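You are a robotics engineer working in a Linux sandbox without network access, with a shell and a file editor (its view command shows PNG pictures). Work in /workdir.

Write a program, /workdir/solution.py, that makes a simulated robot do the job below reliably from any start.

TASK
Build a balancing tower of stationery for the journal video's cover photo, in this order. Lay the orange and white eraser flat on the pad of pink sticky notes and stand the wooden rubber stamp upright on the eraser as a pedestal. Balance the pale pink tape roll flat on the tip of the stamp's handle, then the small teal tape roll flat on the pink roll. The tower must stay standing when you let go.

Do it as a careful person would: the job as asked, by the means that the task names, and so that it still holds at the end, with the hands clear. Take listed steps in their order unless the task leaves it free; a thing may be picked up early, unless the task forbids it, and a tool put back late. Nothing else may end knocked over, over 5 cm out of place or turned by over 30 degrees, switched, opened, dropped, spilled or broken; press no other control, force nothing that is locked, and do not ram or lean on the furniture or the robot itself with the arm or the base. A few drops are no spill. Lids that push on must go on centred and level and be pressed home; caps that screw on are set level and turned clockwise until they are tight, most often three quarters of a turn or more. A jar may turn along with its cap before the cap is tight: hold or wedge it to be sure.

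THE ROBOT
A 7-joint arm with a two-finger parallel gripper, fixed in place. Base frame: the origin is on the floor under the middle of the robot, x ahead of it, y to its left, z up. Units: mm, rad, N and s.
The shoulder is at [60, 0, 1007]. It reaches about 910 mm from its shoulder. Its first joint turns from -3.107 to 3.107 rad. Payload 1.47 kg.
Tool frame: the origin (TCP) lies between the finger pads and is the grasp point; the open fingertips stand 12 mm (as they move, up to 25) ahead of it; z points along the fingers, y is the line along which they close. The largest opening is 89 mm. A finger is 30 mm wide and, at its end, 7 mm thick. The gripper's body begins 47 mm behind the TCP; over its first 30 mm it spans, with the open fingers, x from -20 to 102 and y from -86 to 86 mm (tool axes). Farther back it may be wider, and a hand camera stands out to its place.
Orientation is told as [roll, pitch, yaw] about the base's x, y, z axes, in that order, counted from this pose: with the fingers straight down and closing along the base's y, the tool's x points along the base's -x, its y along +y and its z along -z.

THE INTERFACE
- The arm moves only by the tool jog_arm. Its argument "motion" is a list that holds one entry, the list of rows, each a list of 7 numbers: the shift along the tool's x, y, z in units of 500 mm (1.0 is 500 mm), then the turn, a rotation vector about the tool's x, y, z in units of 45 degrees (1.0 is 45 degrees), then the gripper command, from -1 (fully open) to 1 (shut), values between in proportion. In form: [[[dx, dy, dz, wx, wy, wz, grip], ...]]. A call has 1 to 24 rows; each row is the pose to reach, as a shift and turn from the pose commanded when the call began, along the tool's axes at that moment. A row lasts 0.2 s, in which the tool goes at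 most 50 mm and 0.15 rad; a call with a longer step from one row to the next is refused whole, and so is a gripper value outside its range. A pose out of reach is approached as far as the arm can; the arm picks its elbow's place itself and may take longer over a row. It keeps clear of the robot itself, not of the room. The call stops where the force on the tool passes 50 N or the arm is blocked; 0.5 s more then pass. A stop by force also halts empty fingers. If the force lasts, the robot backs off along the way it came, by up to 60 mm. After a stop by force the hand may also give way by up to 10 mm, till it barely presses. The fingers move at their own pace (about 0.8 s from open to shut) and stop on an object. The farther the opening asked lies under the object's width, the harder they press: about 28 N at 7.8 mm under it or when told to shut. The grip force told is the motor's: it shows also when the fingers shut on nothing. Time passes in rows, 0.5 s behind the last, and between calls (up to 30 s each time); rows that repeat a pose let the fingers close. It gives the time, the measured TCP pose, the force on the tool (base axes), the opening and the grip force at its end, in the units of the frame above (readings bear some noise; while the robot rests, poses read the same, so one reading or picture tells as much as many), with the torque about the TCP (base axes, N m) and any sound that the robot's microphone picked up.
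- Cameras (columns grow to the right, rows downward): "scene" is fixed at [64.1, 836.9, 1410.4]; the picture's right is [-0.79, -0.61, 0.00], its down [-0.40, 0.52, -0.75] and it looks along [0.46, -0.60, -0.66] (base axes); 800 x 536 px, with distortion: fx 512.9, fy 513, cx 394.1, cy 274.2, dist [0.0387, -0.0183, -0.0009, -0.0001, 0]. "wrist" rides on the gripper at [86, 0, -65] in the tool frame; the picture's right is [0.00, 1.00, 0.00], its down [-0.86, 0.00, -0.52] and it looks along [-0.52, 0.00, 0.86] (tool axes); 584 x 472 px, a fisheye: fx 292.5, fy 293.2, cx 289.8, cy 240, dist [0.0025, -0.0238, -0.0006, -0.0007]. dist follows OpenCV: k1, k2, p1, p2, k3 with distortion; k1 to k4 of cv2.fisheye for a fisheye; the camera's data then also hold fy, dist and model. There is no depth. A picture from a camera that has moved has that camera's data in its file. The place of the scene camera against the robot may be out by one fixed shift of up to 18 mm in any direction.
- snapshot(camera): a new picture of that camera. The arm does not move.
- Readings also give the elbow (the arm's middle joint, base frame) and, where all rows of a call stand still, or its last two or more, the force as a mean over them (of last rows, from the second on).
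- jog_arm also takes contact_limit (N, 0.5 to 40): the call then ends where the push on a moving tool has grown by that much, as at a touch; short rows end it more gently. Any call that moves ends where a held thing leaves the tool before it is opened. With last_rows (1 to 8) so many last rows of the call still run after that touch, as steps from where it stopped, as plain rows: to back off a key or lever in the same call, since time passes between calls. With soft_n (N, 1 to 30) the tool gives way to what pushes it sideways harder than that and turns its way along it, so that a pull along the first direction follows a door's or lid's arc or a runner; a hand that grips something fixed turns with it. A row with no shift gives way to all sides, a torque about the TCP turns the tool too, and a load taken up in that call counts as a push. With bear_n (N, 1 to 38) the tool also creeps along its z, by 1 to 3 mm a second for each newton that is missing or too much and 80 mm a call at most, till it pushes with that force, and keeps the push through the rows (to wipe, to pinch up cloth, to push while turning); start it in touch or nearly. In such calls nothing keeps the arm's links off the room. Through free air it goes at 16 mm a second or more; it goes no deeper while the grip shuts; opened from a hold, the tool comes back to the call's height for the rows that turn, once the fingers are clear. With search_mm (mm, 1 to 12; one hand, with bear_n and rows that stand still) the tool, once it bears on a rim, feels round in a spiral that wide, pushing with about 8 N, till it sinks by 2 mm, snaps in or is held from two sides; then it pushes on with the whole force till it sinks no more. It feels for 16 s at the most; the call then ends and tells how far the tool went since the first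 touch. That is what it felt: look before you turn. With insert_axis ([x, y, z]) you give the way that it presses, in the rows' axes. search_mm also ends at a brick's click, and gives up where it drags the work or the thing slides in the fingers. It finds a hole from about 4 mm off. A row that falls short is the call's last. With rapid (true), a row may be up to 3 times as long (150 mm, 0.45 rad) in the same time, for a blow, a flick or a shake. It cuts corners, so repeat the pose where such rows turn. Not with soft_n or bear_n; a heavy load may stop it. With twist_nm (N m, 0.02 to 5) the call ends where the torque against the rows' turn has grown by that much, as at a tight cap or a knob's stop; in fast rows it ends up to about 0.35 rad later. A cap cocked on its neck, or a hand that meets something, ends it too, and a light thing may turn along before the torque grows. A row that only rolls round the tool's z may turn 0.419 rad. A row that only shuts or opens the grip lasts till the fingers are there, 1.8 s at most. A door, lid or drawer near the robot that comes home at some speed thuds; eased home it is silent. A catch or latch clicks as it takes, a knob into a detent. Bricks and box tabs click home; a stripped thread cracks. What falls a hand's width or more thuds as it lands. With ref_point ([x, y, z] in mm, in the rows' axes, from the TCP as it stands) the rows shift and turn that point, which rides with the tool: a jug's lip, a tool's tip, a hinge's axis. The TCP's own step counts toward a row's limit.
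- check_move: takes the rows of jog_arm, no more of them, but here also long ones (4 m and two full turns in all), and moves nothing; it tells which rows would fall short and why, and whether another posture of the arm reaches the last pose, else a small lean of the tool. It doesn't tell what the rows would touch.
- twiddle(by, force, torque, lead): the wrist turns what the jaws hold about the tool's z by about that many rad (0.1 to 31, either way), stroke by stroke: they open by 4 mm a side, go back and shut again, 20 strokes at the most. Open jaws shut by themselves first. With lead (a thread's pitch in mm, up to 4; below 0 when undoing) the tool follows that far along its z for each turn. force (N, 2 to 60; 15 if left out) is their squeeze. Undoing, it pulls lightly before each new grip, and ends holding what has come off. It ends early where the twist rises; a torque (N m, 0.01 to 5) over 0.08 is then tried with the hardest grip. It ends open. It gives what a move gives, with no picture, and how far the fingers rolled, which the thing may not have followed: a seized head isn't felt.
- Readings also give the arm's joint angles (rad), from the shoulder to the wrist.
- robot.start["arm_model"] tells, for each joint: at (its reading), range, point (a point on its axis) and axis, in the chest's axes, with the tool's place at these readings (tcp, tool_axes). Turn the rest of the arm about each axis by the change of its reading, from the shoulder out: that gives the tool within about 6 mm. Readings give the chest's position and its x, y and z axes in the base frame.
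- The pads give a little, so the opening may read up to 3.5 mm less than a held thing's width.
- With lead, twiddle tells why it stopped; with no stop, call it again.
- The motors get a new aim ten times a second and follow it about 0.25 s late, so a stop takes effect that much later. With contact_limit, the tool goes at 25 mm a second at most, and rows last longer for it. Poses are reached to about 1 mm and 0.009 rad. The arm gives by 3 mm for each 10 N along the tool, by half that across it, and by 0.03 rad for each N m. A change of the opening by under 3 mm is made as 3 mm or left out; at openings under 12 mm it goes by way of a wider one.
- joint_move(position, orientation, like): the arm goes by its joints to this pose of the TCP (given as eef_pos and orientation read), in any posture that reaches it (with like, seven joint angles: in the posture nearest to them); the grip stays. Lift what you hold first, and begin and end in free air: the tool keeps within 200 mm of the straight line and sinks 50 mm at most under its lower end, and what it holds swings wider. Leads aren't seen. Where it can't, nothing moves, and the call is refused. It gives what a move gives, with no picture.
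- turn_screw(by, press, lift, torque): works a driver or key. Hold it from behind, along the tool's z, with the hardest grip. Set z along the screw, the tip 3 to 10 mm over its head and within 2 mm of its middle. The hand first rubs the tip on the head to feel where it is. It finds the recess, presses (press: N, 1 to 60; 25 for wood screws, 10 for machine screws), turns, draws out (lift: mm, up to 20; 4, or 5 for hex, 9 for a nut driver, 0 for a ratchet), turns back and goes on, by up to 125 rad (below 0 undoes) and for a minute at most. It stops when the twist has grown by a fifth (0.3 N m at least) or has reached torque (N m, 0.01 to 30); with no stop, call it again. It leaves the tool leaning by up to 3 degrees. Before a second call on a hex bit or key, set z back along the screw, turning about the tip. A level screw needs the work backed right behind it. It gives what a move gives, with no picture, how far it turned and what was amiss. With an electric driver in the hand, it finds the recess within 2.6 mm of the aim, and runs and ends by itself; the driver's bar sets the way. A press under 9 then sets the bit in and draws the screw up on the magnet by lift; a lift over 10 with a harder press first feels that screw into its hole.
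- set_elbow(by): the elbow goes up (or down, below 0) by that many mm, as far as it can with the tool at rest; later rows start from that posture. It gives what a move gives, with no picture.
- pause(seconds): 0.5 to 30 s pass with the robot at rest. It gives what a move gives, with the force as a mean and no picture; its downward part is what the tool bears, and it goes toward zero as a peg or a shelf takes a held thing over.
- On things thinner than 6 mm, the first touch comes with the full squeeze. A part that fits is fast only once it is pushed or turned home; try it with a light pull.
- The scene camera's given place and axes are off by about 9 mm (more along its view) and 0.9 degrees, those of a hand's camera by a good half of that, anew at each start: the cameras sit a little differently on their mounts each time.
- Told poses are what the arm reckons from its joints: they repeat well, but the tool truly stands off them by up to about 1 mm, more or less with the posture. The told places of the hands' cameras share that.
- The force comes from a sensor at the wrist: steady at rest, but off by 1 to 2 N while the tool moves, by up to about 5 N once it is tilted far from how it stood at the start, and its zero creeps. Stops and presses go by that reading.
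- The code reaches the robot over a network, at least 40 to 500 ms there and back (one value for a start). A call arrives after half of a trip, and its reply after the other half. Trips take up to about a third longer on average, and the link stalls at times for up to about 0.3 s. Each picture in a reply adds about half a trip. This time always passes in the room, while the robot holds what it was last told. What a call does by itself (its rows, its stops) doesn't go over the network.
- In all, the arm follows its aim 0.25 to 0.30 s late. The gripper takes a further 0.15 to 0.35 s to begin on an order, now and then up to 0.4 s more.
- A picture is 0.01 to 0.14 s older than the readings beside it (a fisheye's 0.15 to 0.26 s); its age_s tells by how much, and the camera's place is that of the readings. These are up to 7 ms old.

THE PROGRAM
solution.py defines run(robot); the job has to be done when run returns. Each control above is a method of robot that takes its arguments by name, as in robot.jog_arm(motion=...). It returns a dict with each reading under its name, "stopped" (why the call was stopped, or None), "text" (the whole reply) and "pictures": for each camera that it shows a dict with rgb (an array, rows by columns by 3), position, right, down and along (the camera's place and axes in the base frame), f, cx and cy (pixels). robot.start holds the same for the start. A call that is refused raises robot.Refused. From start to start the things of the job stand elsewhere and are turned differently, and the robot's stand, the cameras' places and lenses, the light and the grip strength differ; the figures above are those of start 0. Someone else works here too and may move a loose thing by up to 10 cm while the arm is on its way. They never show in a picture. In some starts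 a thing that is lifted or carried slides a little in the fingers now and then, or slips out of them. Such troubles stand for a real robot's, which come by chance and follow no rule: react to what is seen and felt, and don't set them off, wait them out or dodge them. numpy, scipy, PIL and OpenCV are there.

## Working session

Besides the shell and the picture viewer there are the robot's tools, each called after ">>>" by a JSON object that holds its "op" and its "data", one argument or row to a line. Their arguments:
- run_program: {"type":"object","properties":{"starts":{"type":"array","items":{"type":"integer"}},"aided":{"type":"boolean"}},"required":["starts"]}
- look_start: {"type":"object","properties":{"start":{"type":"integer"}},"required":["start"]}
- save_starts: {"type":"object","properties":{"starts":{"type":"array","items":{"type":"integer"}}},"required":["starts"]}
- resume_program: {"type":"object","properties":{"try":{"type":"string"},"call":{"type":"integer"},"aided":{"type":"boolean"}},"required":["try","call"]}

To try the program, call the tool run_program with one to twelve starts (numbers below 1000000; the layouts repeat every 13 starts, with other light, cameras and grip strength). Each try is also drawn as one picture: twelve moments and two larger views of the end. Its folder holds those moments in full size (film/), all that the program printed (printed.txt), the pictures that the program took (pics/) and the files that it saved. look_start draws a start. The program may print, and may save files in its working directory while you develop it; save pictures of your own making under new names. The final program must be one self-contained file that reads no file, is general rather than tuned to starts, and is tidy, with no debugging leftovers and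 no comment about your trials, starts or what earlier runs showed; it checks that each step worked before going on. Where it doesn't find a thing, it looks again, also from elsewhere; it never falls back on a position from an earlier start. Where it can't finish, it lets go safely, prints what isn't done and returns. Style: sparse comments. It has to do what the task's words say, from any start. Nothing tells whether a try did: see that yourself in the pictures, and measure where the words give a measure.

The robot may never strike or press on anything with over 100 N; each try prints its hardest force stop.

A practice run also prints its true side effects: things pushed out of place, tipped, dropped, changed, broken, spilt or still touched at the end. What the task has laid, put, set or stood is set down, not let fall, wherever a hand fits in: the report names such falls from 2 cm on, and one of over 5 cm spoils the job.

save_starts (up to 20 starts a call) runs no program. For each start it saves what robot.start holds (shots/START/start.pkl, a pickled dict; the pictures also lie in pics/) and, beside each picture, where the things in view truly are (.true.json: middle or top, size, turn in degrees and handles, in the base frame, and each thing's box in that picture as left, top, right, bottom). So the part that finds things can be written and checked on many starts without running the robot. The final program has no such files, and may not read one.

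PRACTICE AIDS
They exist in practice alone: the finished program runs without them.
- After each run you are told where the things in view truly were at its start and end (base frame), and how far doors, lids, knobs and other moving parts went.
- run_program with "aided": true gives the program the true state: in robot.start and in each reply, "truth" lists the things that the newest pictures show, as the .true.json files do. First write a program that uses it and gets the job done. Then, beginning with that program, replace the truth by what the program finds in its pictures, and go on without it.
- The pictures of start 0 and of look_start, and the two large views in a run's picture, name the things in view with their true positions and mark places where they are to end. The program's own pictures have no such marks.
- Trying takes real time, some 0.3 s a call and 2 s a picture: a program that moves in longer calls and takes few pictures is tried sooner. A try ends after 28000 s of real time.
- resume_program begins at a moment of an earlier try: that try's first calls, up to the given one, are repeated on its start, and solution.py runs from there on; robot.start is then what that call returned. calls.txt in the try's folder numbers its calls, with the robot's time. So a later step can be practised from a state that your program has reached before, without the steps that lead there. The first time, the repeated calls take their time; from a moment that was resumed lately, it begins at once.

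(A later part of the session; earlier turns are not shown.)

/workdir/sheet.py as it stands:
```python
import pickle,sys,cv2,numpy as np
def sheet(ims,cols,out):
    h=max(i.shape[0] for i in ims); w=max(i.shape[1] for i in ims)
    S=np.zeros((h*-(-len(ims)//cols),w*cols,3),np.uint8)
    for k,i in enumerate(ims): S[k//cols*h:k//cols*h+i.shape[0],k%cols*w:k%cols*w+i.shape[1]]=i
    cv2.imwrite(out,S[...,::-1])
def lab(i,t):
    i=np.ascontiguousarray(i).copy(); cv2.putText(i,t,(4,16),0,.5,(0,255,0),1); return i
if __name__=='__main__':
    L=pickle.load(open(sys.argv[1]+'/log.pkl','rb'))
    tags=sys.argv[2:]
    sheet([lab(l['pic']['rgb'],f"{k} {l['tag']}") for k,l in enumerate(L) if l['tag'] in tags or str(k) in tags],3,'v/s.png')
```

```bash
cd /workdir && cat src/view.py src/things.py
```

```text
# ---------------------------------------------------------------- pictures

def fingertip(opening):
    """How far the fingertips stand ahead of the TCP."""
    return np.interp(opening, [0, 22, 35, 50, 70, 89], [25, 24.6, 23.8, 22, 18, 12])


def hand_boxes(opening):
    """The hand as boxes (low and high corner) in the tool frame; the fingers come first."""
    w, tip = opening / 2, fingertip(opening)
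    finger = [(15, w, w + 8, tip - 22, tip), (15, w, w + 16, tip - 50, tip - 20), (13, w, w + 42, -95, tip - 48)]
    boxes = [[(-x, min(s * a, s * b), lo), (x, max(s * a, s * b), hi)] for x, a, b, lo, hi in finger for s in (1, -1)]
    boxes += [[(-22, -55, -80), (22, 55, -47)], [(-62, -58, -260), (45, 58, -77)], [(45, -22, -140), (106, 22, -47)]]
    return np.array(boxes, float)


def corners(low, high):
    return np.array([(x, y, z) for x in (low[0], high[0]) for y in (low[1], high[1]) for z in (low[2], high[2])], float)


def sample(image, pixels):
    grid = np.asarray(pixels, np.float32).reshape(-1, 2)
    padded = np.vstack([grid, np.zeros((256 - len(grid) % 256, 2), np.float32)]).reshape(-1, 256, 2)
    values = cv2.remap(image, padded, None, cv2.INTER_LINEAR, borderMode=cv2.BORDER_CONSTANT)
    return values.reshape(-1, *image.shape[2:])[:len(grid)].reshape(np.shape(pixels)[:-1] + image.shape[2:])


def ramp(x, zero, one):
    return np.clip((x - zero) / (one - zero), 0, 1)


def colour_maps(rgb, clear):
    """How much each pixel looks like each material, judged against the desk's own colour."""
    soft = cv2.GaussianBlur(rgb, (0, 0), 0.9)
    hue, saturation, value = cv2.split(cv2.cvtColor(soft / 255, cv2.COLOR_RGB2HSV))
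    red, green, blue = cv2.split(np.log(soft + 4))
    yellow, warm, magenta = green - blue, red - green, 0.6 * red + 0.4 * blue - green
    woody = (clear > 0) & (hue > 20) & (hue < 60) & (saturation > 0.3) & (value > 0.15) & (value < 0.95)
    plain = woody & (magenta < -0.02)
    plain = plain if plain.sum() > 2000 else clear > 0
    hue = (hue - np.median(hue[plain]) + 180) % 360 - 180
    yellow = yellow / max(np.median(yellow[plain]), 0.3)
    warm = warm - np.median(warm[plain])
    white = ramp(yellow, 0.7, 0.4) * ramp(magenta, 0.15, 0.08)
    glare = ramp(soft.min(axis=2), 205, 235)
    orange = ramp(warm, 0.17, 0.3) * ramp(yellow, 0.45, 0.7)
    return {
        "desk": ramp(hue, -8, -5) * ramp(hue, 32, 24) * ramp(yellow, 0.4, 0.55),
        "pink": np.maximum(ramp(yellow, 0.55, 0.3) * ramp(magenta, 0.01, 0.08), 0.55 * glare),
        "teal": np.maximum(ramp(warm, -0.16, -0.26) * ramp(magenta, -0.02, -0.06), 0.55 * glare),
        "wood": ramp(hue, -2.5, -7) * ramp(yellow, 0.3, 0.55) * (1 - orange),
        "orange": orange,
        "eraser": np.maximum(orange, white),
    }


def camera_pose(picture):
    axes = np.array([picture["right"], picture["down"], picture["along"]]).T
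    return Pose(picture["position"], Rotation.from_matrix(axes).as_matrix())


class View:
    """One picture with its camera; a wrist picture also has the tool's pose."""

    def __init__(self, picture, tool=None, opening=FULL_OPEN, mount=None):
        self.rgb = np.asarray(picture["rgb"], np.float32)
        self.focal = np.array([picture["f"], picture.get("fy", picture["f"])])
        self.centre = np.array([picture["cx"], picture["cy"]])
        self.fisheye = picture.get("model") == "fisheye"
        dist = list(picture.get("dist", [0, 0]))
        self.bend = np.poly1d((dist if self.fisheye else dist[:2])[::-1] + [1])
        self.tool = tool
        self.pose = tool @ mount if mount else camera_pose(picture)
        self.clear = self.unhidden(opening)

    @cached_property
    def colours(self):
        return colour_maps(self.rgb, self.clear)

    @cached_property
    def smooth(self):
        return cv2.GaussianBlur(self.rgb, (0, 0), 0.7)

    def unhidden(self, opening):
        rows, columns = np.indices(self.rgb.shape[:2])
        clear = np.ones(rows.shape, np.uint8)
        if self.fisheye:
            clear[np.hypot(columns - self.centre[0], rows - self.centre[1]) > 1.04 * self.focal[0]] = 0
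        if self.tool:
            for low, high in hand_boxes(opening)[:6]:
                outline = cv2.convexHull(self.project(self.tool(corners(low, high))).round().astype(np.int32))
                cv2.fillConvexPoly(clear, outline, 0)
            clear[int(self.project(self.tool([0, 0, -40]))[1]):] = 0
        return cv2.erode(clear, np.ones((5, 5), np.uint8), borderValue=0).astype(np.float32)

    def local(self, points):
        return (points - self.pose.p) @ self.pose.R

    def project(self, points):
        q = self.local(points)
        off = np.maximum(np.hypot(q[..., 0], q[..., 1]), 1e-9)
        r = np.arctan2(off, q[..., 2]) if self.fisheye else off / np.maximum(q[..., 2], 1e-6)
        r = np.minimum(r, 1.5)
        return q[..., :2] * (r * self.bend(r * r) / off)[..., None] * self.focal + self.centre

    def sights(self, pixels):
        """Unit rays in the camera's axes."""
        q = (np.asarray(pixels, float) - self.centre) / self.focal
        r = bent = np.linalg.norm(q, axis=-1, keepdims=True)
        for _ in range(8):
            r = bent / self.bend(r * r)
        angle = r if self.fisheye else np.arctan(r)
        return np.concatenate([unit(q) * np.sin(angle), np.cos(angle)], axis=-1)

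    def on_plane(self, pixels, z):
        rays = self.sights(pixels) @ self.pose.R.T
        return self.pose.p + rays * (z - self.pose.p[2]) / np.minimum(rays[..., 2:], -1e-3)

    def sees(self, points):
        return sample(self.clear, self.project(points)) > 0.99

    def scale(self, point):
        """Pixels per mm at the point."""
        return self.focal[0] / np.linalg.norm(point - self.pose.p)


def plane_grid(centre, half, step, z):
    x, y = np.meshgrid(*[np.arange(c - half, c + half, step) for c in centre[:2]])
    return np.dstack([x, y, np.full(x.shape, float(z))])


def rough_desk(views, shoulder):
    """The height at which two far-apart views agree best, and the bearing of the desk's part within reach."""
    best = (-1.0, 0.0, 0.0)
    for z in np.arange(shoulder[2] - 520, min(view.pose.p[2] for view in views) - 120, 8.0):
        grid = plane_grid(shoulder, 1100, 8.0, z)
        both = views[0].sees(grid) & views[1].sees(grid)
        maps = [sample(cv2.merge([v.colours[c] for c in ("desk", "pink", "eraser")]), v.project(grid)) for v in views]
        a, b = ((cv2.GaussianBlur(m, (0, 0), 2) - cv2.GaussianBlur(m, (0, 0), 12))[both] for m in maps)
        match = (a * b).sum() / np.sqrt((a * a).sum() * (b * b).sum() + 1e3)
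        if match > best[0]:
            way = (grid - shoulder)[..., :2]
            reachable = (np.linalg.norm(way, axis=2) < 760) & (np.maximum(*maps)[..., 0] > 0.9)
            best = (match, z, heading(way[reachable].sum(axis=0)))
    return best[1:]


def landmarks(view, z):
    """Pixels and descriptors of distinct spots, found in the picture as it would look from straight above."""
    step = 1.25
    grid = plane_grid(view.tool.p, 420, step, z)
    pixels = view.project(grid)
    steep = np.linalg.norm(grid - view.pose.p, axis=2) < 2 * (view.pose.p[2] - z)
    mask = cv2.erode(((sample(view.clear, pixels) > 0.99) & steep).astype(np.uint8), np.ones((21, 21), np.uint8))
    grey = np.log(sample(view.rgb, pixels).mean(axis=2) + 12)
    detail = cv2.GaussianBlur(grey, (0, 0), 1.0) - cv2.GaussianBlur(grey, (0, 0), 10)
    image = (128 + 127 * np.tanh(3 * detail)).astype(np.uint8)
    sift = cv2.SIFT_create(1500, contrastThreshold=0.012, enable_precise_upscale=True)
    spots = list({spot.pt: spot for spot in sift.detect(image, mask)}.values())
    for spot in spots:
        spot.angle = 0
    spots, marks = sift.compute(image, spots)
    if len(spots) < 2:
        return None
    return view.project(grid[0, 0] + step * np.array([[*spot.pt, 0] for spot in spots])), marks


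def calibrate(views, z):
    """The wrist camera's true pose on the tool and the desk's height, from overlapping pictures."""
    found = [landmarks(view, z) for view in views]
    pairs, sights = [], []
    for i, j in zip(*np.triu_indices(len(views), 1)):
        if found[i] and found[j]:
            for best, second in cv2.BFMatcher().knnMatch(found[i][1], found[j][1], k=2):
                if best.distance < 0.72 * second.distance:
                    pairs.append((i, j))
                    sights.append((found[i][0][best.queryIdx], found[j][0][best.trainIdx]))
    if len(pairs) < 60:
        raise Trouble("the pictures of the desk do not match up")
    pairs, sights = np.array(pairs), views[0].sights(sights)
    told = views[0].tool.inverse() @ views[0].pose

    def mount(x):
        return Pose(told.p + x[:3], turn(x[3:6]) @ told.R)

    def crossings(x):
        slop = x[6:].reshape(-1, 6)
        cameras = [v.tool @ Pose(s[:3], turn(s[3:])) @ mount(x) for v, s in zip(views, slop)]
        origin = np.array([c.p for c in cameras])[pairs]
        rays = np.einsum("nkij,nkj->nki", np.array([c.R for c in cameras])[pairs], sights)
        base, normal = origin[:, 1] - origin[:, 0], np.cross(rays[:, 0], rays[:, 1])
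        sides = np.cross(base[:, None], rays)
        miss = views[0].focal[0] * (base * normal).sum(1) / np.sqrt((sides ** 2).sum((1, 2)))
        depth = (sides[:, 1] * normal).sum(1) / np.maximum((normal ** 2).sum(1), 1e-9)
        return miss, origin[:, 0, 2] + depth * rays[:, 0, 2], np.linalg.norm(normal, axis=1)

    spread = np.r_[[5.0] * 3, [0.01] * 3, np.tile([0.2] * 3 + [0.001] * 3, len(views))]
    x = np.zeros(len(spread))
    for gate in (14, 5, 2.5, 1.8):
        keep = np.abs(crossings(x)[0]) < gate
        x = optimize.least_squares(lambda x: np.r_[crossings(x)[0][keep] / (0.4 * gate), x / spread], x,
                                   x_scale=spread, loss="soft_l1", f_scale=1.5, max_nfev=8).x
    miss, height, parallax = crossings(x)
    height = height[(np.abs(miss) < 1.5) & (parallax > 0.35) & (np.abs(height - z) < 200)]
    if len(height) < 25:
        raise Trouble("the desk's top is not seen")
    support = np.exp(-0.5 * (height - height[:, None]) ** 2).sum(1)
    lowest = height[support > 0.25 * support.max()].min()
    top = height[(support * (height < lowest + 3)).argmax()]
    return mount(x), float(np.median(height[np.abs(height - top) < 2.5]))


# ---------------------------------------------------------------- the things

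class Solid:
    """A convex part of a thing."""

    def __init__(self, *clouds):
        points = np.vstack(clouds)
        hull = ConvexHull(points)
        self.points = points[hull.vertices]
        self.planes = np.unique(hull.equations.round(4), axis=0)

    def entry(self, eye, points, grow):
        """Where the rays from the eye enter it: 1 is at the points, inf is a miss."""
        height = self.planes[:, :3] @ eye + self.planes[:, 3] - grow
        rate = (points - eye) @ self.planes[:, :3].T + 1e-9
        share = -height / rate
        enter = np.where(rate < 0, share, 0).max(axis=1)
        return np.where(enter < np.where(rate > 0, share, np.inf).min(axis=1), enter, np.inf)


def block(low, high, bevel=0.0):
    cuts = bevel * (1 - np.eye(3))
    return np.vstack([corners(low + cut, high - cut) for cut in cuts])


def spokes(count):
    return np.array([level(a) for a in np.arange(count) * 2 * np.pi / count])


def lathe(*profile):
    return np.vstack([r * spokes(36) + z * UP for z, r in profile])


def hole(radius):
    return np.array([(radius * d + 7.5 * s * UP, s * UP, -d) for d in spokes(32) for s in (1, -1)])


# A border is a colour edge on a face: rows of point, face normal and direction off the colour.
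Thing = namedtuple("Thing", "name solids colour border border_colour period fallen")
Sighting = namedtuple("Sighting", "pose score")
Outline = namedtuple("Outline", "points pixels normals inner free")

TONES = np.array([[1 / 3, 1 / 3, 1 / 3], [4, -4, 0], [0, 2, -2]])  # colour counts for more than shade
ON_SIDE = turn([np.pi / 2, 0, 0])
KNOB = np.array([0.0, 0.0, 22.0])
SLEEVE = np.array([((8, y, 6 * s), (0, 0, s), (1, 0, 0)) for y in range(-9, 10, 2) for s in (1, -1)]
                  + [((8, 11 * s, z), (0, s, 0), (1, 0, 0)) for z in range(-4, 5, 2) for s in (1, -1)], float)
ROLL = [Solid(lathe((-7.5, 17.7), (7.5, 17.7)))]
RUBBER = [Solid(block((-30.8, -11, -5.9), (30.8, 11, 5.9), 1.4), block((-30, -11.4, -6.1), (8, 11.4, 6.1)))]
STAMP = [Solid(block((-31, -16, -36.5), (31, 16, -21), 2.6), block((-29, -14, -39), (29, 14, -36))),
         Solid(lathe((-21, 8.8), (-5, 7.3))),
         Solid(lathe((-3, 7.4), (11, 13.1), (18, 15.7), (22, 16.1), (27, 15.2), (32, 12.2), (38.5, 1)))]
THINGS = {
    "pad": Thing("pad of sticky notes", [Solid(block((-38.1, -38.1, -5), (38.1, 38.1, 5)))], "pink", None, None, 90, 0),
    "eraser": Thing("eraser", RUBBER, "eraser", SLEEVE, "orange", 360, 360),
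    "stamp": Thing("stamp", STAMP, "wood", None, None, 180, 360),
    "pink": Thing("pink roll", ROLL, "pink", hole(12.3), "pink", 1, 180),
    "teal": Thing("teal roll", ROLL, "teal", hole(12.7), "teal", 1, 180),
}


def vertices(thing):
    return np.vstack([solid.points for solid in thing.solids])


def girth(thing):
    return np.ptp(vertices(thing), axis=0).prod() ** (1 / 3)


def depth_below(thing, R):
    """How far the thing, so turned, reaches under its middle."""
    return -(vertices(thing) @ R[2]).min()


def outline(thing, pose, view, others=()):
    """Points on the thing's visible edges; the other things, as (thing, pose), may hide some."""
    eye = pose.inverse()(view.pose.p)
    ahead = unit(-eye)
    across = unit(np.cross(ahead, [0.36, 0.8, 0.48]))
    axes = np.array([across, np.cross(ahead, across), ahead])
    points, outward, owner = [], [], []
    for k, solid in enumerate(thing.solids):
        q = (solid.points - eye) @ axes.T
        rim = solid.points[cv2.convexHull((q[:, :2] / q[:, 2:]).astype(np.float32), returnPoints=False)[:, 0]]
        edges = np.roll(rim, -1, axis=0) - rim
        normals = np.cross(edges, unit(rim - eye))
        lengths = np.linalg.norm(normals, axis=1)
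        stations = np.interp(np.arange(1, lengths.sum(), 2.5), np.r_[0, lengths.cumsum()], np.arange(len(rim) + 1))
        index = np.minimum(stations.astype(int), len(rim) - 1)
        points.append(rim[index] + (stations - index)[:, None] * edges[index])
        outward.append(unit(normals[index]))
        owner += [k] * len(index)
    if thing.border is not None:
        spot, face, off = thing.border.transpose(1, 0, 2)
        rays = unit(spot - eye)
        facing = (rays * face).sum(1) < -0.25
        points.append(spot[facing])
        outward.append(unit(np.cross(rays, np.cross(face, off)))[facing])
        owner += [-1] * facing.sum()
    points, outward, owner = np.vstack(points), np.vstack(outward), np.array(owner)
    entry = np.full(len(points), np.inf)
    for k, solid in enumerate(thing.solids if len(thing.solids) > 1 else ()):
        entry = np.minimum(entry, np.where(owner == k, np.inf, solid.entry(eye, points, 0.8)))
    world = pose(points)
    seen, free = (entry > 1) & view.sees(world), np.isinf(entry)
    for other, place in others:
        if apart(place.p, pose.p) < 130:
            back = place.inverse()
            for solid in other.solids:
                entry = solid.entry(back(view.pose.p), back(world), 0.5)
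                seen &= entry > 0.98
                if other.colour == thing.colour:
                    free &= np.isinf(entry)
    pixels = view.project(world)
    along = view.project(pose(points + 0.1 * np.cross(unit(points - eye), outward))) - pixels
    normals = unit(along[:, ::-1] * [1, -1])
    return Outline(world[seen], pixels[seen], normals[seen], owner[seen] < 0, (free & (owner >= 0))[seen])


def colour_at(thing, view, line, pixels):
    """The expected colour's strength at pixels that belong, along their first axis, to the outline's points."""
    values = sample(view.colours[thing.colour], pixels)
    if line.inner.any():
        values[line.inner] = sample(view.colours[thing.border_colour], pixels[line.inner])
    return values


def contrast(thing, view, line, shifts=np.zeros((1, 2))):
    """For each shift in the picture, how well the colour ends at the outline (0 to 1)."""
    step = max(2.2 * view.scale(line.points[0]), 1.5) * line.normals[:, None]
    pixels = line.pixels[:, None] + shifts
    drop = colour_at(thing, view, line, pixels - step) - colour_at(thing, view, line, pixels + step)
    parts = [np.maximum(drop[part].mean(axis=0), 0) for part in (line.free, line.inner) if part.sum() > 4]
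    return np.prod(parts, axis=0) ** (1 / len(parts))


def enough(line):
    return (~line.inner).sum() >= 12 and line.free.sum() + line.inner.sum() >= 16


def edge_offsets(thing, view, line, reach, by_colour):
    """How far the picture's edges lie off the outline, in pixels, and how strong they are."""
    steps = np.arange(-np.ceil(reach) - 1, np.ceil(reach) + 1.1, 0.5)
    pixels = line.pixels[:, None] + steps[:, None] * line.normals[:, None]
    aside = (line.normals[:, ::-1] * [1, -1])[:, None]
    rgb = np.mean([sample(view.smooth, pixels + k * aside) for k in (-1.2, 0, 1.2)], axis=0)
    tones = rgb / (rgb.mean(axis=1, keepdims=True) + 15) @ TONES.T
    colour = colour_at(thing, view, line, pixels)
    strength = np.linalg.norm(tones[:, 4:] - tones[:, :-4], axis=2)
    strength = np.maximum(strength + by_colour * (colour[:, :-4] - colour[:, 4:]), 0)
    steps, rows = steps[2:-2], np.arange(len(strength))
    peaks = np.zeros_like(strength)
    middle = strength[:, 1:-1]
    peaks[:, 1:-1] = middle * (middle >= strength[:, :-2]) * (middle >= strength[:, 2:])
    best = np.clip((peaks * np.exp(-(steps / reach) ** 2)).argmax(axis=1), 1, len(steps) - 2)
    before, at, after = (strength[rows, best + k] for k in (-1, 0, 1))
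    fine = np.clip((after - before) / np.maximum(4 * at - 2 * before - 2 * after, 1e-6), -0.5, 0.5)
    return steps[best] + 0.5 * fine, peaks[rows, best]


LYING = (8, 8, 1.0, 0.002, 0.002, 0.3)
LOOSE = (8, 8, 5.0, 0.15, 0.15, 0.3)


def fit(thing, start, views, spread=LYING, others=(), axes=np.eye(3), reaches=(5, 4, 3, 2, 1.3, 1, 1)):
    """Moves the thing's model onto the edges in the views; spread tells how freely along and about the axes."""
    pose, total, spread = start, np.zeros(6), np.array(spread, float)
    for reach in reaches:
        rows, offsets, weights, gates = [], [], [], []
        for view in views:
            line = outline(thing, pose, view, others)
            if len(line.points) < 8:
                continue
            window = max(reach * view.scale(pose.p), 1.8)
            offset, strength = edge_offsets(thing, view, line, window, 1.0 if reach > 1.5 else 0.0)
            moved = view.project(line.points[:, None] + 0.1 * axes.T) - line.pixels[:, None]
            pull = 10 * (moved * line.normals[:, None]).sum(axis=2)
            rows.append(np.hstack([pull, np.cross((line.points - pose.p) @ axes, pull)]))
            offsets.append(offset)
            weights.append(0.6 * ramp(strength, 0.04, 0.25))
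            gates.append(np.full(len(offset), 0.4 * window))
        if not rows:
            break
        rows, offsets, weights, gates = np.vstack(rows), *map(np.hstack, (offsets, weights, gates))
        step = np.zeros(6)
        for _ in range(4):
            trusted = rows.T * weights / (1 + ((offsets - rows @ step) / gates) ** 2)
            step = np.linalg.solve(trusted @ rows + np.diag(spread ** -2), trusted @ offsets - total / spread ** 2)
        total += step
        pose = Pose(pose.p + axes @ step[:3], turn(axes @ step[3:]) @ pose.R)
    return pose


def sharpness(thing, view, line):
    """The share of the outline that lies on an edge of the picture."""
    if len(line.points) < 8:
        return 0.0
    scale = view.scale(line.points.mean(axis=0))
    offset, strength = edge_offsets(thing, view, line, max(3 * scale, 4), 0.3)
    return float(np.mean(ramp(np.abs(offset), 1.2 + 0.7 * scale, 0.4 + 0.3 * scale) * ramp(strength, 0.05, 0.15)))


def agreement(thing, pose, view, others=()):
    """How well the view shows the thing at this pose (0 to 1), or None where it cannot tell."""
    line = outline(thing, pose, view, others)
    if not enough(line):
        return None
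    step = 2.2 * view.scale(pose.p) * line.normals
    inside, outside = (sample(view.rgb, line.pixels + s).max(axis=1) + 5 for s in (-step, step))
    bright = ramp(np.percentile((inside / outside)[~line.inner], 70), 0.45, 0.8)
    return float(np.sqrt(contrast(thing, view, line)[0] * sharpness(thing, view, line)) * (0.4 + 0.6 * bright))


def score(thing, pose, views, others=()):
    scores = [agreement(thing, pose, view, others) for view in views]
    scores = sorted((s for s in scores if s is not None), reverse=True)[:3]
    return float(np.sum(scores) / max(len(scores), min(len(views), 2), 1))


def resting_turns(thing, fallen):
    turns = [turn(UP * deg(a)) for a in range(0, thing.period, 12)]
    return turns + [turn(UP * deg(a)) @ ON_SIDE for a in range(0, thing.fallen if fallen else 0, 12)]


def patches(thing, view, z, centre, radius):
    """Pixels around the centre at which the thing's colour forms a patch of its size, or a roll's ring."""
    step = 3.0
    grid = plane_grid(centre, radius + 60, step, z + depth_below(thing, np.eye(3)))
    pixels = view.project(grid)
    colour = sample(view.colours[thing.border_colour or thing.colour] * view.clear, pixels) ** 2
    narrow, wide = (cv2.GaussianBlur(colour, (0, 0), girth(thing) * k / step) for k in (0.37, 0.85))
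    responses = [(narrow - wide, 0.012, 3)]
    if thing.solids is ROLL:
        r = np.linalg.norm(np.mgrid[-6:7, -6:7], axis=0) * step
        rim, middle = (r > 12.5) & (r < 18), r < 9
        responses.append((cv2.filter2D(colour, -1, rim / rim.sum() - middle / middle.sum()), 0.25, 2))
    found = []
    for response, least, count in responses:
        response *= np.linalg.norm(grid[..., :2] - centre[:2], axis=2) < radius
        response *= response == ndimage.maximum_filter(response, 9)
        found += [i for i in np.argsort(-response, axis=None)[:count] if response.flat[i] > least]
    return pixels.reshape(-1, 2)[found]


def guesses(thing, view, z, centre, radius, fallen, others):
    """Rough poses of the thing on a top at height z."""
    offsets = plane_grid((0, 0), 0.45 * girth(thing), 1.8, 0)[..., :2].reshape(-1, 2)
    found = []
    for pixel in patches(thing, view, z, centre, radius):
        tried = {}
        for R in resting_turns(thing, fallen):
            height = z + depth_below(thing, R)
            middle = view.on_plane(pixel, height)
            line = outline(thing, Pose(middle, R), view, others)
            if enough(line):
                shifts = offsets * view.scale(middle)
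                scores = contrast(thing, view, line, shifts)
                guess = Sighting(Pose(view.on_plane(pixel + shifts[scores.argmax()], height), R), scores.max())
                tried.setdefault(round(R[2, 2]), []).append(guess)
        found += [max(group, key=lambda g: g.score) for group in tried.values()]
    return [guess for guess in found if guess.score > 0.15]


def search(thing, views, z, centre, radius, fallen=False, others=()):
    """The poses around the centre at which the views show the thing on a top at height z, the best first."""
    starts = [guess for view in views for guess in guesses(thing, view, z, centre, radius, fallen, others)]
    found, tried = [], []
    for start, _ in sorted(starts, key=lambda g: -g.score):
        if len(tried) >= 8 or any(np.linalg.norm(start.p - t.p) < 6 and np.trace(start.R.T @ t.R) > 2.7 for t in tried):
            continue
        tried.append(start)
        near = sorted(views, key=lambda v: -v.scale(start.p) * v.sees(start.p))[:4]
        pose = fit(thing, start, near, LYING, others)
        found.append(Sighting(pose, score(thing, pose, near, others)))
    return sorted(found, key=lambda s: -s.score)
```

```bash
cd /workdir && cat src/map.py dev.py t1.py t2.py t5.py; ls runs
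```

```text
# ---------------------------------------------------------------- the desk

CELL = 2.5


def disc(radius):
    return cv2.getStructuringElement(cv2.MORPH_ELLIPSE, (2 * round(radius / CELL) + 1,) * 2)


@lru_cache(maxsize=None)
def hand_points(opening):
    clouds = []
    for k, (low, high) in enumerate(hand_boxes(opening)):
        counts = np.ceil((high - low) / (6 if k < 2 else 14)).astype(int) + 1
        points = np.stack(np.meshgrid(*map(np.linspace, low, high, counts)), axis=-1).reshape(-1, 3)
        clouds.append(points[((points == low) | (points == high)).any(axis=1)])
    return np.vstack(clouds)


class Desk:
    """The desk's top and a height map of all that stands on it, carved from where the views show bare wood."""

    def __init__(self, views, z, centre):
        self.z = z
        self.grid = plane_grid(centre, 680, CELL, z)
        seen, bare = self.votes(views, self.grid)
        wood = cv2.morphologyEx((bare > 0.5 * seen).astype(np.uint8), cv2.MORPH_OPEN, disc(15))
        labels, count = ndimage.label(wood)
        if not count:
            raise Trouble("the desk's top is not seen")
        largest = labels == np.bincount(labels[labels > 0]).argmax()
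        top = cv2.fillConvexPoly(np.zeros_like(wood), cv2.convexHull(cv2.findNonZero(largest.astype(np.uint8))), 1)
        self.inland = (CELL * (ndimage.distance_transform_edt(top) - ndimage.distance_transform_edt(1 - top)))
        self.clutter = self.carve(views, self.inland > 12, (4, 10, 17, 26, 38, 52, 68, 86, 106, 128, 155))

    @staticmethod
    def votes(views, points):
        seen = bare = 0
        for view in views:
            pixels = view.project(points)
            sees = (sample(view.clear, pixels) > 0.99) & (np.linalg.norm(points - view.pose.p, axis=-1) < 750)
            seen, bare = seen + sees, bare + (sees & (sample(view.colours["desk"], pixels) > 0.8))
        return seen, bare

    def carve(self, views, where, levels):
        heights, where = np.zeros(where.shape, np.float32), where.copy()
        for low, high in zip(levels, levels[1:]):
            seen, bare = self.votes(views, self.grid[where] + UP * low)
            where[where] = (seen > 1) & (bare < 0.24 * seen)
            heights[where] = high
        return cv2.morphologyEx(heights, cv2.MORPH_OPEN, np.ones((2, 2), np.uint8))

    def distance(self, p):
        return np.linalg.norm(self.grid[..., :2] - p[:2], axis=2)

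    def cells(self, points):
        index = np.rint((np.asarray(points)[..., :2] - self.grid[0, 0, :2]) / CELL).astype(np.int32)
        return np.clip(index, 0, min(self.grid.shape[:2]) - 1)

    def at(self, chart, points):
        index = self.cells(points)
        return chart[index[..., 1], index[..., 0]]

    def heights_of(self, things):
        """The height map of these (thing, pose) alone."""
        heights = np.zeros(self.grid.shape[:2], np.float32)
        parts = [pose(solid.points) for thing, pose in things for solid in thing.solids]
        for points in sorted(parts, key=lambda part: part[:, 2].max()):
            cv2.fillConvexPoly(heights, cv2.convexHull(self.cells(points)), points[:, 2].max() - self.z)
        return heights

    def leave_out(self, things):
        """Takes things that are known by their own shape out of the clutter."""
        heights = self.heights_of(things)
        self.clutter[(cv2.dilate(heights, disc(8)) > 0) | (cv2.dilate(heights, disc(25)) > 30)] = 0

    def refresh(self, views, centre, things):
        """Renews the low clutter around the centre from close views."""
        near = (self.distance(centre) < 70) & (self.inland > 12) & (self.clutter < 30)
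        self.clutter[near] = self.carve(views, near, (4, 10, 17))[near]
        self.leave_out(things)

    def lift(self, heights, points):
        """How far the points have to rise to lie over the height map."""
        return float((self.at(heights, points) + self.z - points[:, 2]).max())


import pickle,glob,time,sys,os
for f in 'head arm view things map'.split():
    if os.path.exists(f'/workdir/src/{f}.py'): exec(compile(open(f'/workdir/src/{f}.py').read(),f'src/{f}.py','exec'))
np.set_printoptions(suppress=True,precision=2,linewidth=170)
from sheet import sheet,lab
RUNS=sorted(glob.glob('runs/00[34]_*'),key=lambda d:int(d.split('start')[1]))
def load(d): return pickle.load(open(d+'/log.pkl','rb'))
def mk(l,mount=None): return View(l['pic'],tool_pose(l['state']),l['state']['width'],mount) if l['cam']=='wrist' else View(l['pic'])
def draw(v,items,t='',c=None,half=65,k=2.3,others=()):
    c=v.project(items[0][1].p) if c is None else c
    M=np.array([[k,0,k*(half-c[0])],[0,k,k*(half-c[1])]]); n=int(2*half*k)
    im=cv2.warpAffine(np.clip(255*(v.rgb/255)**.7,0,255).astype(np.uint8),M,(n,n),flags=cv2.INTER_CUBIC)
    for th,p in items:
        for q in outline(th,p,v,[o for o in [*items,*others] if o[0] is not th]).pixels: cv2.circle(im,tuple(np.round(M@[*q,1]).astype(int)),0,(0,255,0),-1)
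    return lab(im,t)
def tp(t): return Pose([*t['centre'][:2],np.mean(t['foot_top_z'])],turn(UP*deg(t['yaw'])))
from dev import *
cal=pickle.load(open('cal.pkl','rb'))
for d in RUNS:
    L=load(d); m=Pose(*cal[d][:2]); z=cal[d][2]; S=[l for l in L if l['tag']=='survey']; V=[mk(l,m) for l in S]; K=S[-1]['K']
    s=d[14:]; t=time.process_time()
    for k,th in THINGS.items():
        F=search(th,V,z,V[0].tool.p,520)
        c=np.array(K[k]['centre'])
        bad=[f.score for f in F if apart(f.pose.p,c)>25]
        s+=f" | {k} e{apart(F[0].pose.p,c):.1f} {F[0].pose.p[2]-np.mean(K[k]['foot_top_z']):+.1f} s{F[0].score:.2f}/{max(bad+[0]):.2f}" if F else f' | {k} none'
    print(s,round(time.process_time()-t,1))
from dev import *
cal=pickle.load(open('cal.pkl','rb'))
HELD=(5,.7,4,.01,.2,.01); ims=[]
for k in ['eraser','stamp','pink','teal']:
  print(k)
  for d in RUNS:
    L=load(d); m=Pose(*cal[d][:2]); z=cal[d][2]; G={l['tag']:l for l in L}; th=THINGS[k]
    if k+'_near' not in G or G[k+'_near']['state']['gripper_force']<5: continue
    V={t:mk(G[f'{k}_{t}'],m) for t in 'nadir hi lo grip hover near'.split()}
    T=tp(G[k+'_hi']['K'][k])
    F=search(th,[V['nadir'],V['hi']],z,T.p,130,True); p=F[0].pose
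    alt=max([f.score for f in F if f.pose.tilt>.7]+[0])
    p=fit(th,Pose(p.p,turn(UP*heading(p.R[:,0]))),[V['nadir'],V['hi'],V['lo']])
    h=V['grip'].tool.inverse()@p; h.p[1]=0
    s=f"{d[14:]:2s} s{F[0].score:.2f}/{alt:.2f} t{np.degrees(F[0].pose.tilt):.0f} dz{p.p[2]-T.p[2]-z+750:+.1f}"
    for t in('grip','hover','near'):
        v=V[t]; q=fit(th,v.tool@h,[v],HELD,axes=v.tool.R); g=v.tool.inverse()@q; e=g.p-h.p; a=np.degrees(rotvec(g.R@h.R.T)[1])
        s+=f" | {e[0]:+.1f} {e[1]:+.1f} {e[2]:+.1f} {a:+.1f}d s{score(th,q,[v]):.2f}"
        if t=='near' and (np.linalg.norm(e)>2.2 or abs(a)>3): ims.append(draw(v,[(th,q)],d[14:]+k,half=110 if k=='stamp' else 73.4,k=1.2 if k=='stamp' else 1.8))
    print(s)
sheet(ims[:18],6,'v/s.png')
from dev import *
s=''
for k in range(20):
    d=pickle.load(open(f'shots/{k}/start.pkl','rb')); t=time.process_time()
    z,b=rough_desk([View(d['pictures']['scene']),View(d['pictures']['wrist'],tool_pose(d))],np.array([60,0,1007.])); s+=f'{z:.0f}/{np.degrees(b):.0f} '
print(s,time.process_time()-t)
cal=pickle.load(open('cal.pkl','rb')); ims=[]
for d in RUNS[:12]:
    L=load(d); m=Pose(*cal[d][:2]); z=cal[d][2]; S=[l for l in L if l['tag']=='survey']; V=[mk(l,m) for l in S]; K=S[-1]['K']
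    D=Desk(V,z,V[0].tool.p); T=[(THINGS[k],tp(K[k])) for k in K]; D.leave_out(T)
    im=cv2.applyColorMap((D.clutter*1.6).astype(np.uint8),cv2.COLORMAP_JET)[...,::-1].copy(); im[D.clutter==0]=200; im[D.inland<0]=90; im[D.heights_of(T)>0]=(255,0,255)
    ims.append(lab(cv2.resize(im[40:-20,80:],None,fx=.7,fy=.7,interpolation=cv2.INTER_AREA),d[9:]))
sheet(ims,4,'v/s.png')
002_start1
003_start0
003_start7
004_start10
004_start11
004_start12
004_start14
004_start15
004_start2
004_start3
004_start4
004_start5
004_start6
004_start8
004_start9
```

```bash
cd /workdir && timeout 550 python3 t1.py
```

```text
0 | pad e0.4 +0.7 s0.98/0.40 | eraser e0.6 -0.1 s0.95/0.00 | stamp e0.3 +0.8 s0.72/0.30 | pink e0.4 +0.4 s0.78/0.23 | teal e0.2 +0.9 s0.66/0.05 5.4
2 | pad e0.4 -0.9 s0.99/0.42 | eraser e1.0 -0.1 s0.93/0.09 | stamp e0.5 +1.1 s0.88/0.25 | pink e1.0 +0.2 s0.98/0.19 | teal e0.3 -0.1 s0.99/0.15 5.2
3 | pad e0.7 -0.7 s0.94/0.31 | eraser e0.5 -0.4 s0.94/0.01 | stamp e1.5 -0.3 s0.70/0.32 | pink e0.7 -1.0 s0.91/0.25 | teal e1.1 +0.1 s0.97/0.00 5.0
4 | pad e0.7 -1.5 s0.88/0.33 | eraser e0.5 -0.2 s0.84/0.00 | stamp e1.1 +0.4 s0.85/0.28 | pink e1.1 -0.6 s0.98/0.22 | teal e1.5 +0.4 s0.96/0.04 5.1
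5 | pad e0.5 +0.8 s0.98/0.40 | eraser e0.7 +0.7 s0.93/0.00 | stamp e0.3 +1.1 s0.77/0.31 | pink e0.2 +0.1 s0.93/0.23 | teal e0.3 +0.7 s0.99/0.19 5.0
6 | pad e1.5 -0.9 s0.95/0.16 | eraser e2.2 -1.3 s0.87/0.20 | stamp e0.6 -0.1 s0.82/0.32 | pink e1.6 -0.3 s0.86/0.26 | teal e1.9 -1.2 s0.91/0.17 5.7
7 | pad e0.6 -1.1 s0.99/0.39 | eraser e1.1 -0.1 s0.88/0.30 | stamp e0.5 +0.2 s0.81/0.31 | pink e0.3 +0.2 s0.88/0.50 | teal e956.9 -0.3 s0.49/0.49 6.0
8 | pad e0.6 -0.3 s0.97/0.32 | eraser e0.5 +0.6 s0.95/0.00 | stamp e1.1 -0.2 s0.76/0.33 | pink e0.3 +0.3 s0.94/0.27 | teal e0.2 +0.4 s0.79/0.19 5.2
9 | pad e0.6 +0.4 s0.99/0.35 | eraser e0.4 +0.5 s0.92/0.00 | stamp e0.2 +1.4 s0.77/0.33 | pink e1.0 +0.9 s0.98/0.31 | teal e0.3 +0.8 s1.00/0.21 5.1
10 | pad e1.2 -0.4 s0.97/0.45 | eraser e1.1 -0.3 s0.94/0.00 | stamp e1.2 +0.7 s0.83/0.29 | pink e0.9 -0.0 s0.77/0.22 | teal e0.9 -0.2 s0.97/0.16 5.3
11 | pad e0.6 +0.4 s0.90/0.18 | eraser e0.4 -0.4 s0.85/0.00 | stamp e0.6 +0.9 s0.80/0.36 | pink e0.2 +0.8 s0.96/0.24 | teal e1.3 +0.9 s0.63/0.18 5.4
12 | pad e1.8 -0.8 s0.97/0.36 | eraser e0.4 -0.3 s0.96/0.00 | stamp e0.7 +0.7 s0.86/0.26 | pink e0.3 +0.3 s0.98/0.25 | teal e0.4 -0.3 s0.93/0.29 5.0
14 | pad e0.6 -1.0 s0.99/0.41 | eraser e0.3 -0.7 s0.94/0.00 | stamp e0.5 -0.4 s0.82/0.33 | pink e0.9 +0.3 s0.91/0.43 | teal e0.6 -0.6 s0.98/0.08 5.1
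15 | pad e0.4 -0.3 s0.99/0.27 | eraser e0.4 -0.7 s0.94/0.00 | stamp e0.5 +1.2 s0.87/0.31 | pink e0.4 +0.1 s0.92/0.24 | teal e0.2 +0.1 s1.00/0.27 5.3
```

View /workdir/start0/pics/000_scene.png

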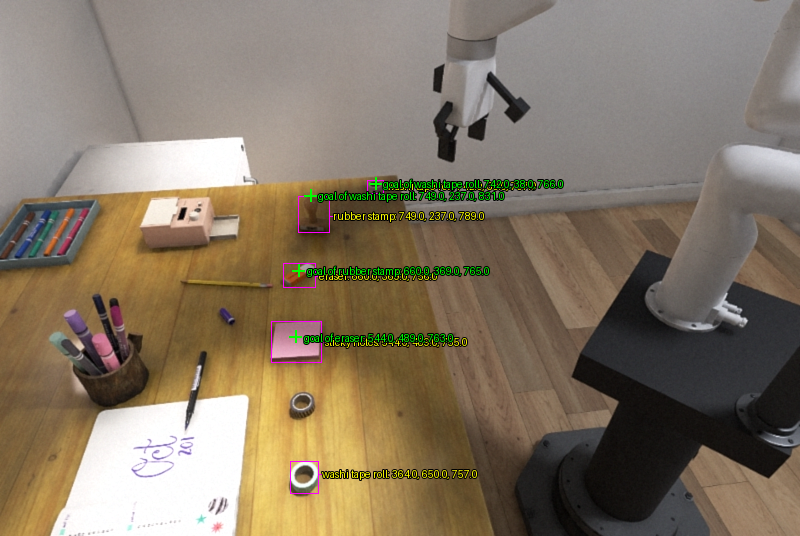

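```bash
cd /workdir && cat src/aided.py sheet.py ed.py cal.py; ls runs/004_start4 runs/004_start4/film; cat shots/0/pics/*scene.true.json | head -c 2500
```

```text
import pickle,builtins
def print(*a): builtins.print(*a,file=open("trace.txt","a"))
def run(robot):
    a=Arm(robot); log=[]; K={}
    def upd(T,first=False):
        w=[t for t in T if t['name']=='washi tape roll']
        for t in T:
            for n,k in(('eraser','eraser'),('sticky notes','pad'),('rubber stamp','stamp')):
                if t['name']==n: K[k]=t
        w=[t for t in w if not(t['yaw']==-45 and t['centre'][2]<760)]
        if first: K['pink'],K['teal']=w[:2]; return
        if len(w)>=2: K['pink'],K['teal']=w[:2]
        elif w:
            if cur[0] in('pink','teal') and apart(w[0]['centre'],a.pose.p)<110: K[cur[0]]=w[0]
    cur=[None]
    def say(tag):
        l=a.reply; print(tag,l['clock'],l['eef_pos'],'e',np.round(a.pose.p-a.aim.p,1),np.round(rotvec(a.pose.R@a.aim.R.T),3),'F',l['force'],'w',l['width'],l['gripper_force'],l['stopped'],'q',l['joint angles'])
    def snap(tag,cam='wrist'):
        r=robot.snapshot(camera=cam); upd(r['truth'])
        log.append(dict(tag=tag,cam=cam,pic=dict(r['pictures'][cam]),truth=r['truth'],K=dict(K),state={k:v for k,v in a.reply.items() if k not in('pictures','truth')}))
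        say(tag)
    upd(robot.start['truth'],True)
    C=lambda k:np.array(K[k]['centre'],float)
    b=np.mean([a.bearing(C(k)) for k in K])
    def at(db,r,z): p=a.shoulder+r*level(b+deg(db)); p[2]=z; return p
    Z=lambda p,z:np.array([p[0],p[1],z])
    try:
        a.go(Pose(Z(a.aim.p,1030),a.aim.R))
        a.unfold(a.upright(at(0,520,1010),deg(160))); say('unfold')
        for db,r,z,tw,pi in((0,560,970,160,0),(0,560,970,90,0),(-22,560,970,90,30),(6,560,970,90,30),(0,560,970,0,0),(0,560,970,-90,0),(-6,560,970,-90,30),(22,560,970,-90,30)):
            a.go(a.within_reach(a.upright(at(db,r,z),deg(tw),deg(pi))),rest=2); snap('survey')
        for name,on,w,gz,top in(('eraser','pad',22,777,760),('stamp','eraser',32,824,772),('pink','stamp',35,778,842.5),('teal','pink',35,778,857.5)):
          cur[0]=name
          for attempt in range(4):
            try:
                def tw_for(k):
                    t=wrap(deg(K[k]['yaw'])-a.bearing(C(k))+np.pi)
                    o=[t,wrap(t+np.pi)]
                    if name=='eraser' and apart(C('stamp'),C(k))<150:
                        return min(o,key=lambda t:a.upright(C(k),t).R[:,0]@(C('stamp')-C(k)))
                    return min(o,key=abs)
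                c=C(name); far=apart(c,a.shoulder)>700
                tw=tw_for(name) if name in('eraser','stamp') else 0. if far else deg(60)
                if name in('pink','teal') and apart(c,C('pad'))<170: tw=np.clip(wrap(heading(C('pad')-c)-a.bearing(c)+np.pi),-2.8,2.8)
                G=a.within_reach(a.upright(Z(c,gz),tw))
                a.go(a.within_reach(Pose(Z(c-70*G.R[:,0],905),G.R)),rest=2); snap(name+'_nadir')
                a.go(a.within_reach(Pose(Z(c,905),G.R)),rest=2); snap(name+'_hi')
                if K[name]['tilt']>10 and K[name]['tilt']<170 or C(name)[2]<740: print('TIPPED',K[name]); return
                if apart(c,C(name))>2: continue
                a.fingers(w+22)
                a.go(a.within_reach(G.shifted(UP*45)),rest=2); snap(name+'_lo')
                if apart(c,C(name))>2: a.go(a.within_reach(Pose(Z(c,905),G.R))); continue
                a.go(G,speed=25,contact_limit=5); say('down')
                a.fingers(w-8,3); snap(name+'_grip'); a.held_width=a.reply['width']
                inhand=a.pose.inverse()@Pose(Z(c,750),turn(UP*deg(K[name]['yaw'])))
                zc=870 if name!='stamp' else 900
                if name in('pink','teal'): zc=top+28+45
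                a.go(a.within_reach(Pose(Z(c,zc),G.R)),speed=100)
                def place():
                    ys=[deg(K['eraser']['yaw'])+k*np.pi for k in(0,1)] if name=='stamp' else deg(np.arange(0,360,15))
                    return min([Pose(Z(C(on),top),turn(UP*y))@inhand.inverse() for y in ys],key=lambda P:abs(a.twist_of(P)-0.8*tw))
                P=place()
                a.go(a.within_reach(Pose(Z(P.p,zc),P.R)),speed=150)
                a.go(a.within_reach(P.shifted(UP*45)),rest=2); snap(name+'_hover')
                P=place()
                a.go(P.shifted(UP*10),speed=60,rest=2); snap(name+'_near')
                a.move(P.shifted(UP*-4),speed=3,contact_limit=1.5); say('contact')
                a.send([a.aim]*2); snap(name+'_touch')
                a.held_width=None
                a.fingers(w+16); say('rel')
                a.go(a.within_reach(a.aim.shifted(UP*55)),speed=60,rest=2); snap(name+'_done')
                print('   ',[(k,t['centre'],t['tilt'],t['foot_top_z']) for k,t in K.items() if apart(t['centre'],C('pad'))<40])
                a.go(a.within_reach(Pose(Z(a.aim.p,max(905,a.aim.p[2])),a.aim.R)))
                a.go(a.within_reach(a.upright(a.aim.p,a.twist-np.sign(a.twist)*deg(90))),rest=2); snap(name+'_done2')
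                break
            except Slipped:
                say('SLIP'); a.go(a.within_reach(Pose(Z(a.aim.p,950),a.aim.R)),rest=4); snap(name+'_slip'); snap(name+'_slip','scene')
        snap('end','scene')
    except Trouble as e: print('TROUBLE',e)
    finally:
        pickle.dump(log,open('log.pkl','wb'))
import pickle,sys,cv2,numpy as np
def sheet(ims,cols,out):
    h=max(i.shape[0] for i in ims); w=max(i.shape[1] for i in ims)
    S=np.zeros((h*-(-len(ims)//cols),w*cols,3),np.uint8)
    for k,i in enumerate(ims): S[k//cols*h:k//cols*h+i.shape[0],k%cols*w:k%cols*w+i.shape[1]]=i
    cv2.imwrite(out,S[...,::-1])
def lab(i,t):
    i=np.ascontiguousarray(i).copy(); cv2.putText(i,t,(4,16),0,.5,(0,255,0),1); return i
if __name__=='__main__':
    L=pickle.load(open(sys.argv[1]+'/log.pkl','rb'))
    tags=sys.argv[2:]
    sheet([lab(l['pic']['rgb'],f"{k} {l['tag']}") for k,l in enumerate(L) if l['tag'] in tags or str(k) in tags],3,'v/s.png')
def sub(f,*pairs):
    s=open(f).read()
    for a,b in pairs:
        assert a in s,(f,a); s=s.replace(a,b)
    open(f,'w').write(s)
from dev import *
out={}
for d in RUNS:
    L=load(d); V=[mk(l) for l in L if l['tag']=='survey']
    t=time.process_time(); m,z=calibrate(V,735); t=time.process_time()-t
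    m2,z2=m,z
    told=V[0].tool.inverse()@V[0].pose
    print(d,m.p,np.degrees(rotvec(m.R@told.R.T)),round(z,2),'|',m2.p-m.p,np.degrees(rotvec(m.R@m2.R.T)),round(z2,2),round(t,1))
    out[d]=(m.p,m.R,z)
pickle.dump(out,open('cal.pkl','wb'))
runs/004_start4:
calls.txt
film
film.png
log.pkl
pics
printed.txt
solution.py
trace.txt

runs/004_start4/film:
00_0s.png
01_13s.png
02_20s.png
03_33s.png
04_45s.png
05_50s.png
06_68s.png
07_74s.png
08_85s.png
09_97s.png
10_100s.png
11_109s.png
{"time_s": 0.0, "things": [{"name": "eraser", "centre": [660.0, 369.0, 756.0], "size": [62.0, 22.0, 12.0], "yaw": -94.0, "tilt": 0, "foot_top_z": [750.0, 762.0], "box": [283, 263, 315, 287]}, {"name": "sticky notes", "centre": [544.0, 489.0, 755.0], "size": [76.0, 76.0, 10.0], "yaw": 131.0, "tilt": 0, "foot_top_z": [750.0, 760.0], "box": [271, 321, 321, 362]}, {"name": "rubber stamp", "centre": [749.0, 237.0, 789.0], "size": [62.0, 32.0, 78.0], "yaw": -150.0, "tilt": 0, "foot_top_z": [750.0, 828.0], "handles": [[749.0, 237.0, 811.0]], "box": [298, 196, 329, 232]}, {"name": "washi tape roll", "centre": [742.0, 38.0, 757.0], "size": [35.0, 35.0, 15.0], "yaw": 79.0, "tilt": 0, "foot_top_z": [750.0, 765.0], "box": [367, 180, 383, 193]}, {"name": "washi tape roll", "centre": [364.0, 650.0, 757.0], "size": [35.0, 35.0, 15.0], "yaw": 79.0, "tilt": 0, "foot_top_z": [750.0, 765.0], "box": [290, 461, 318, 493]}]}
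```

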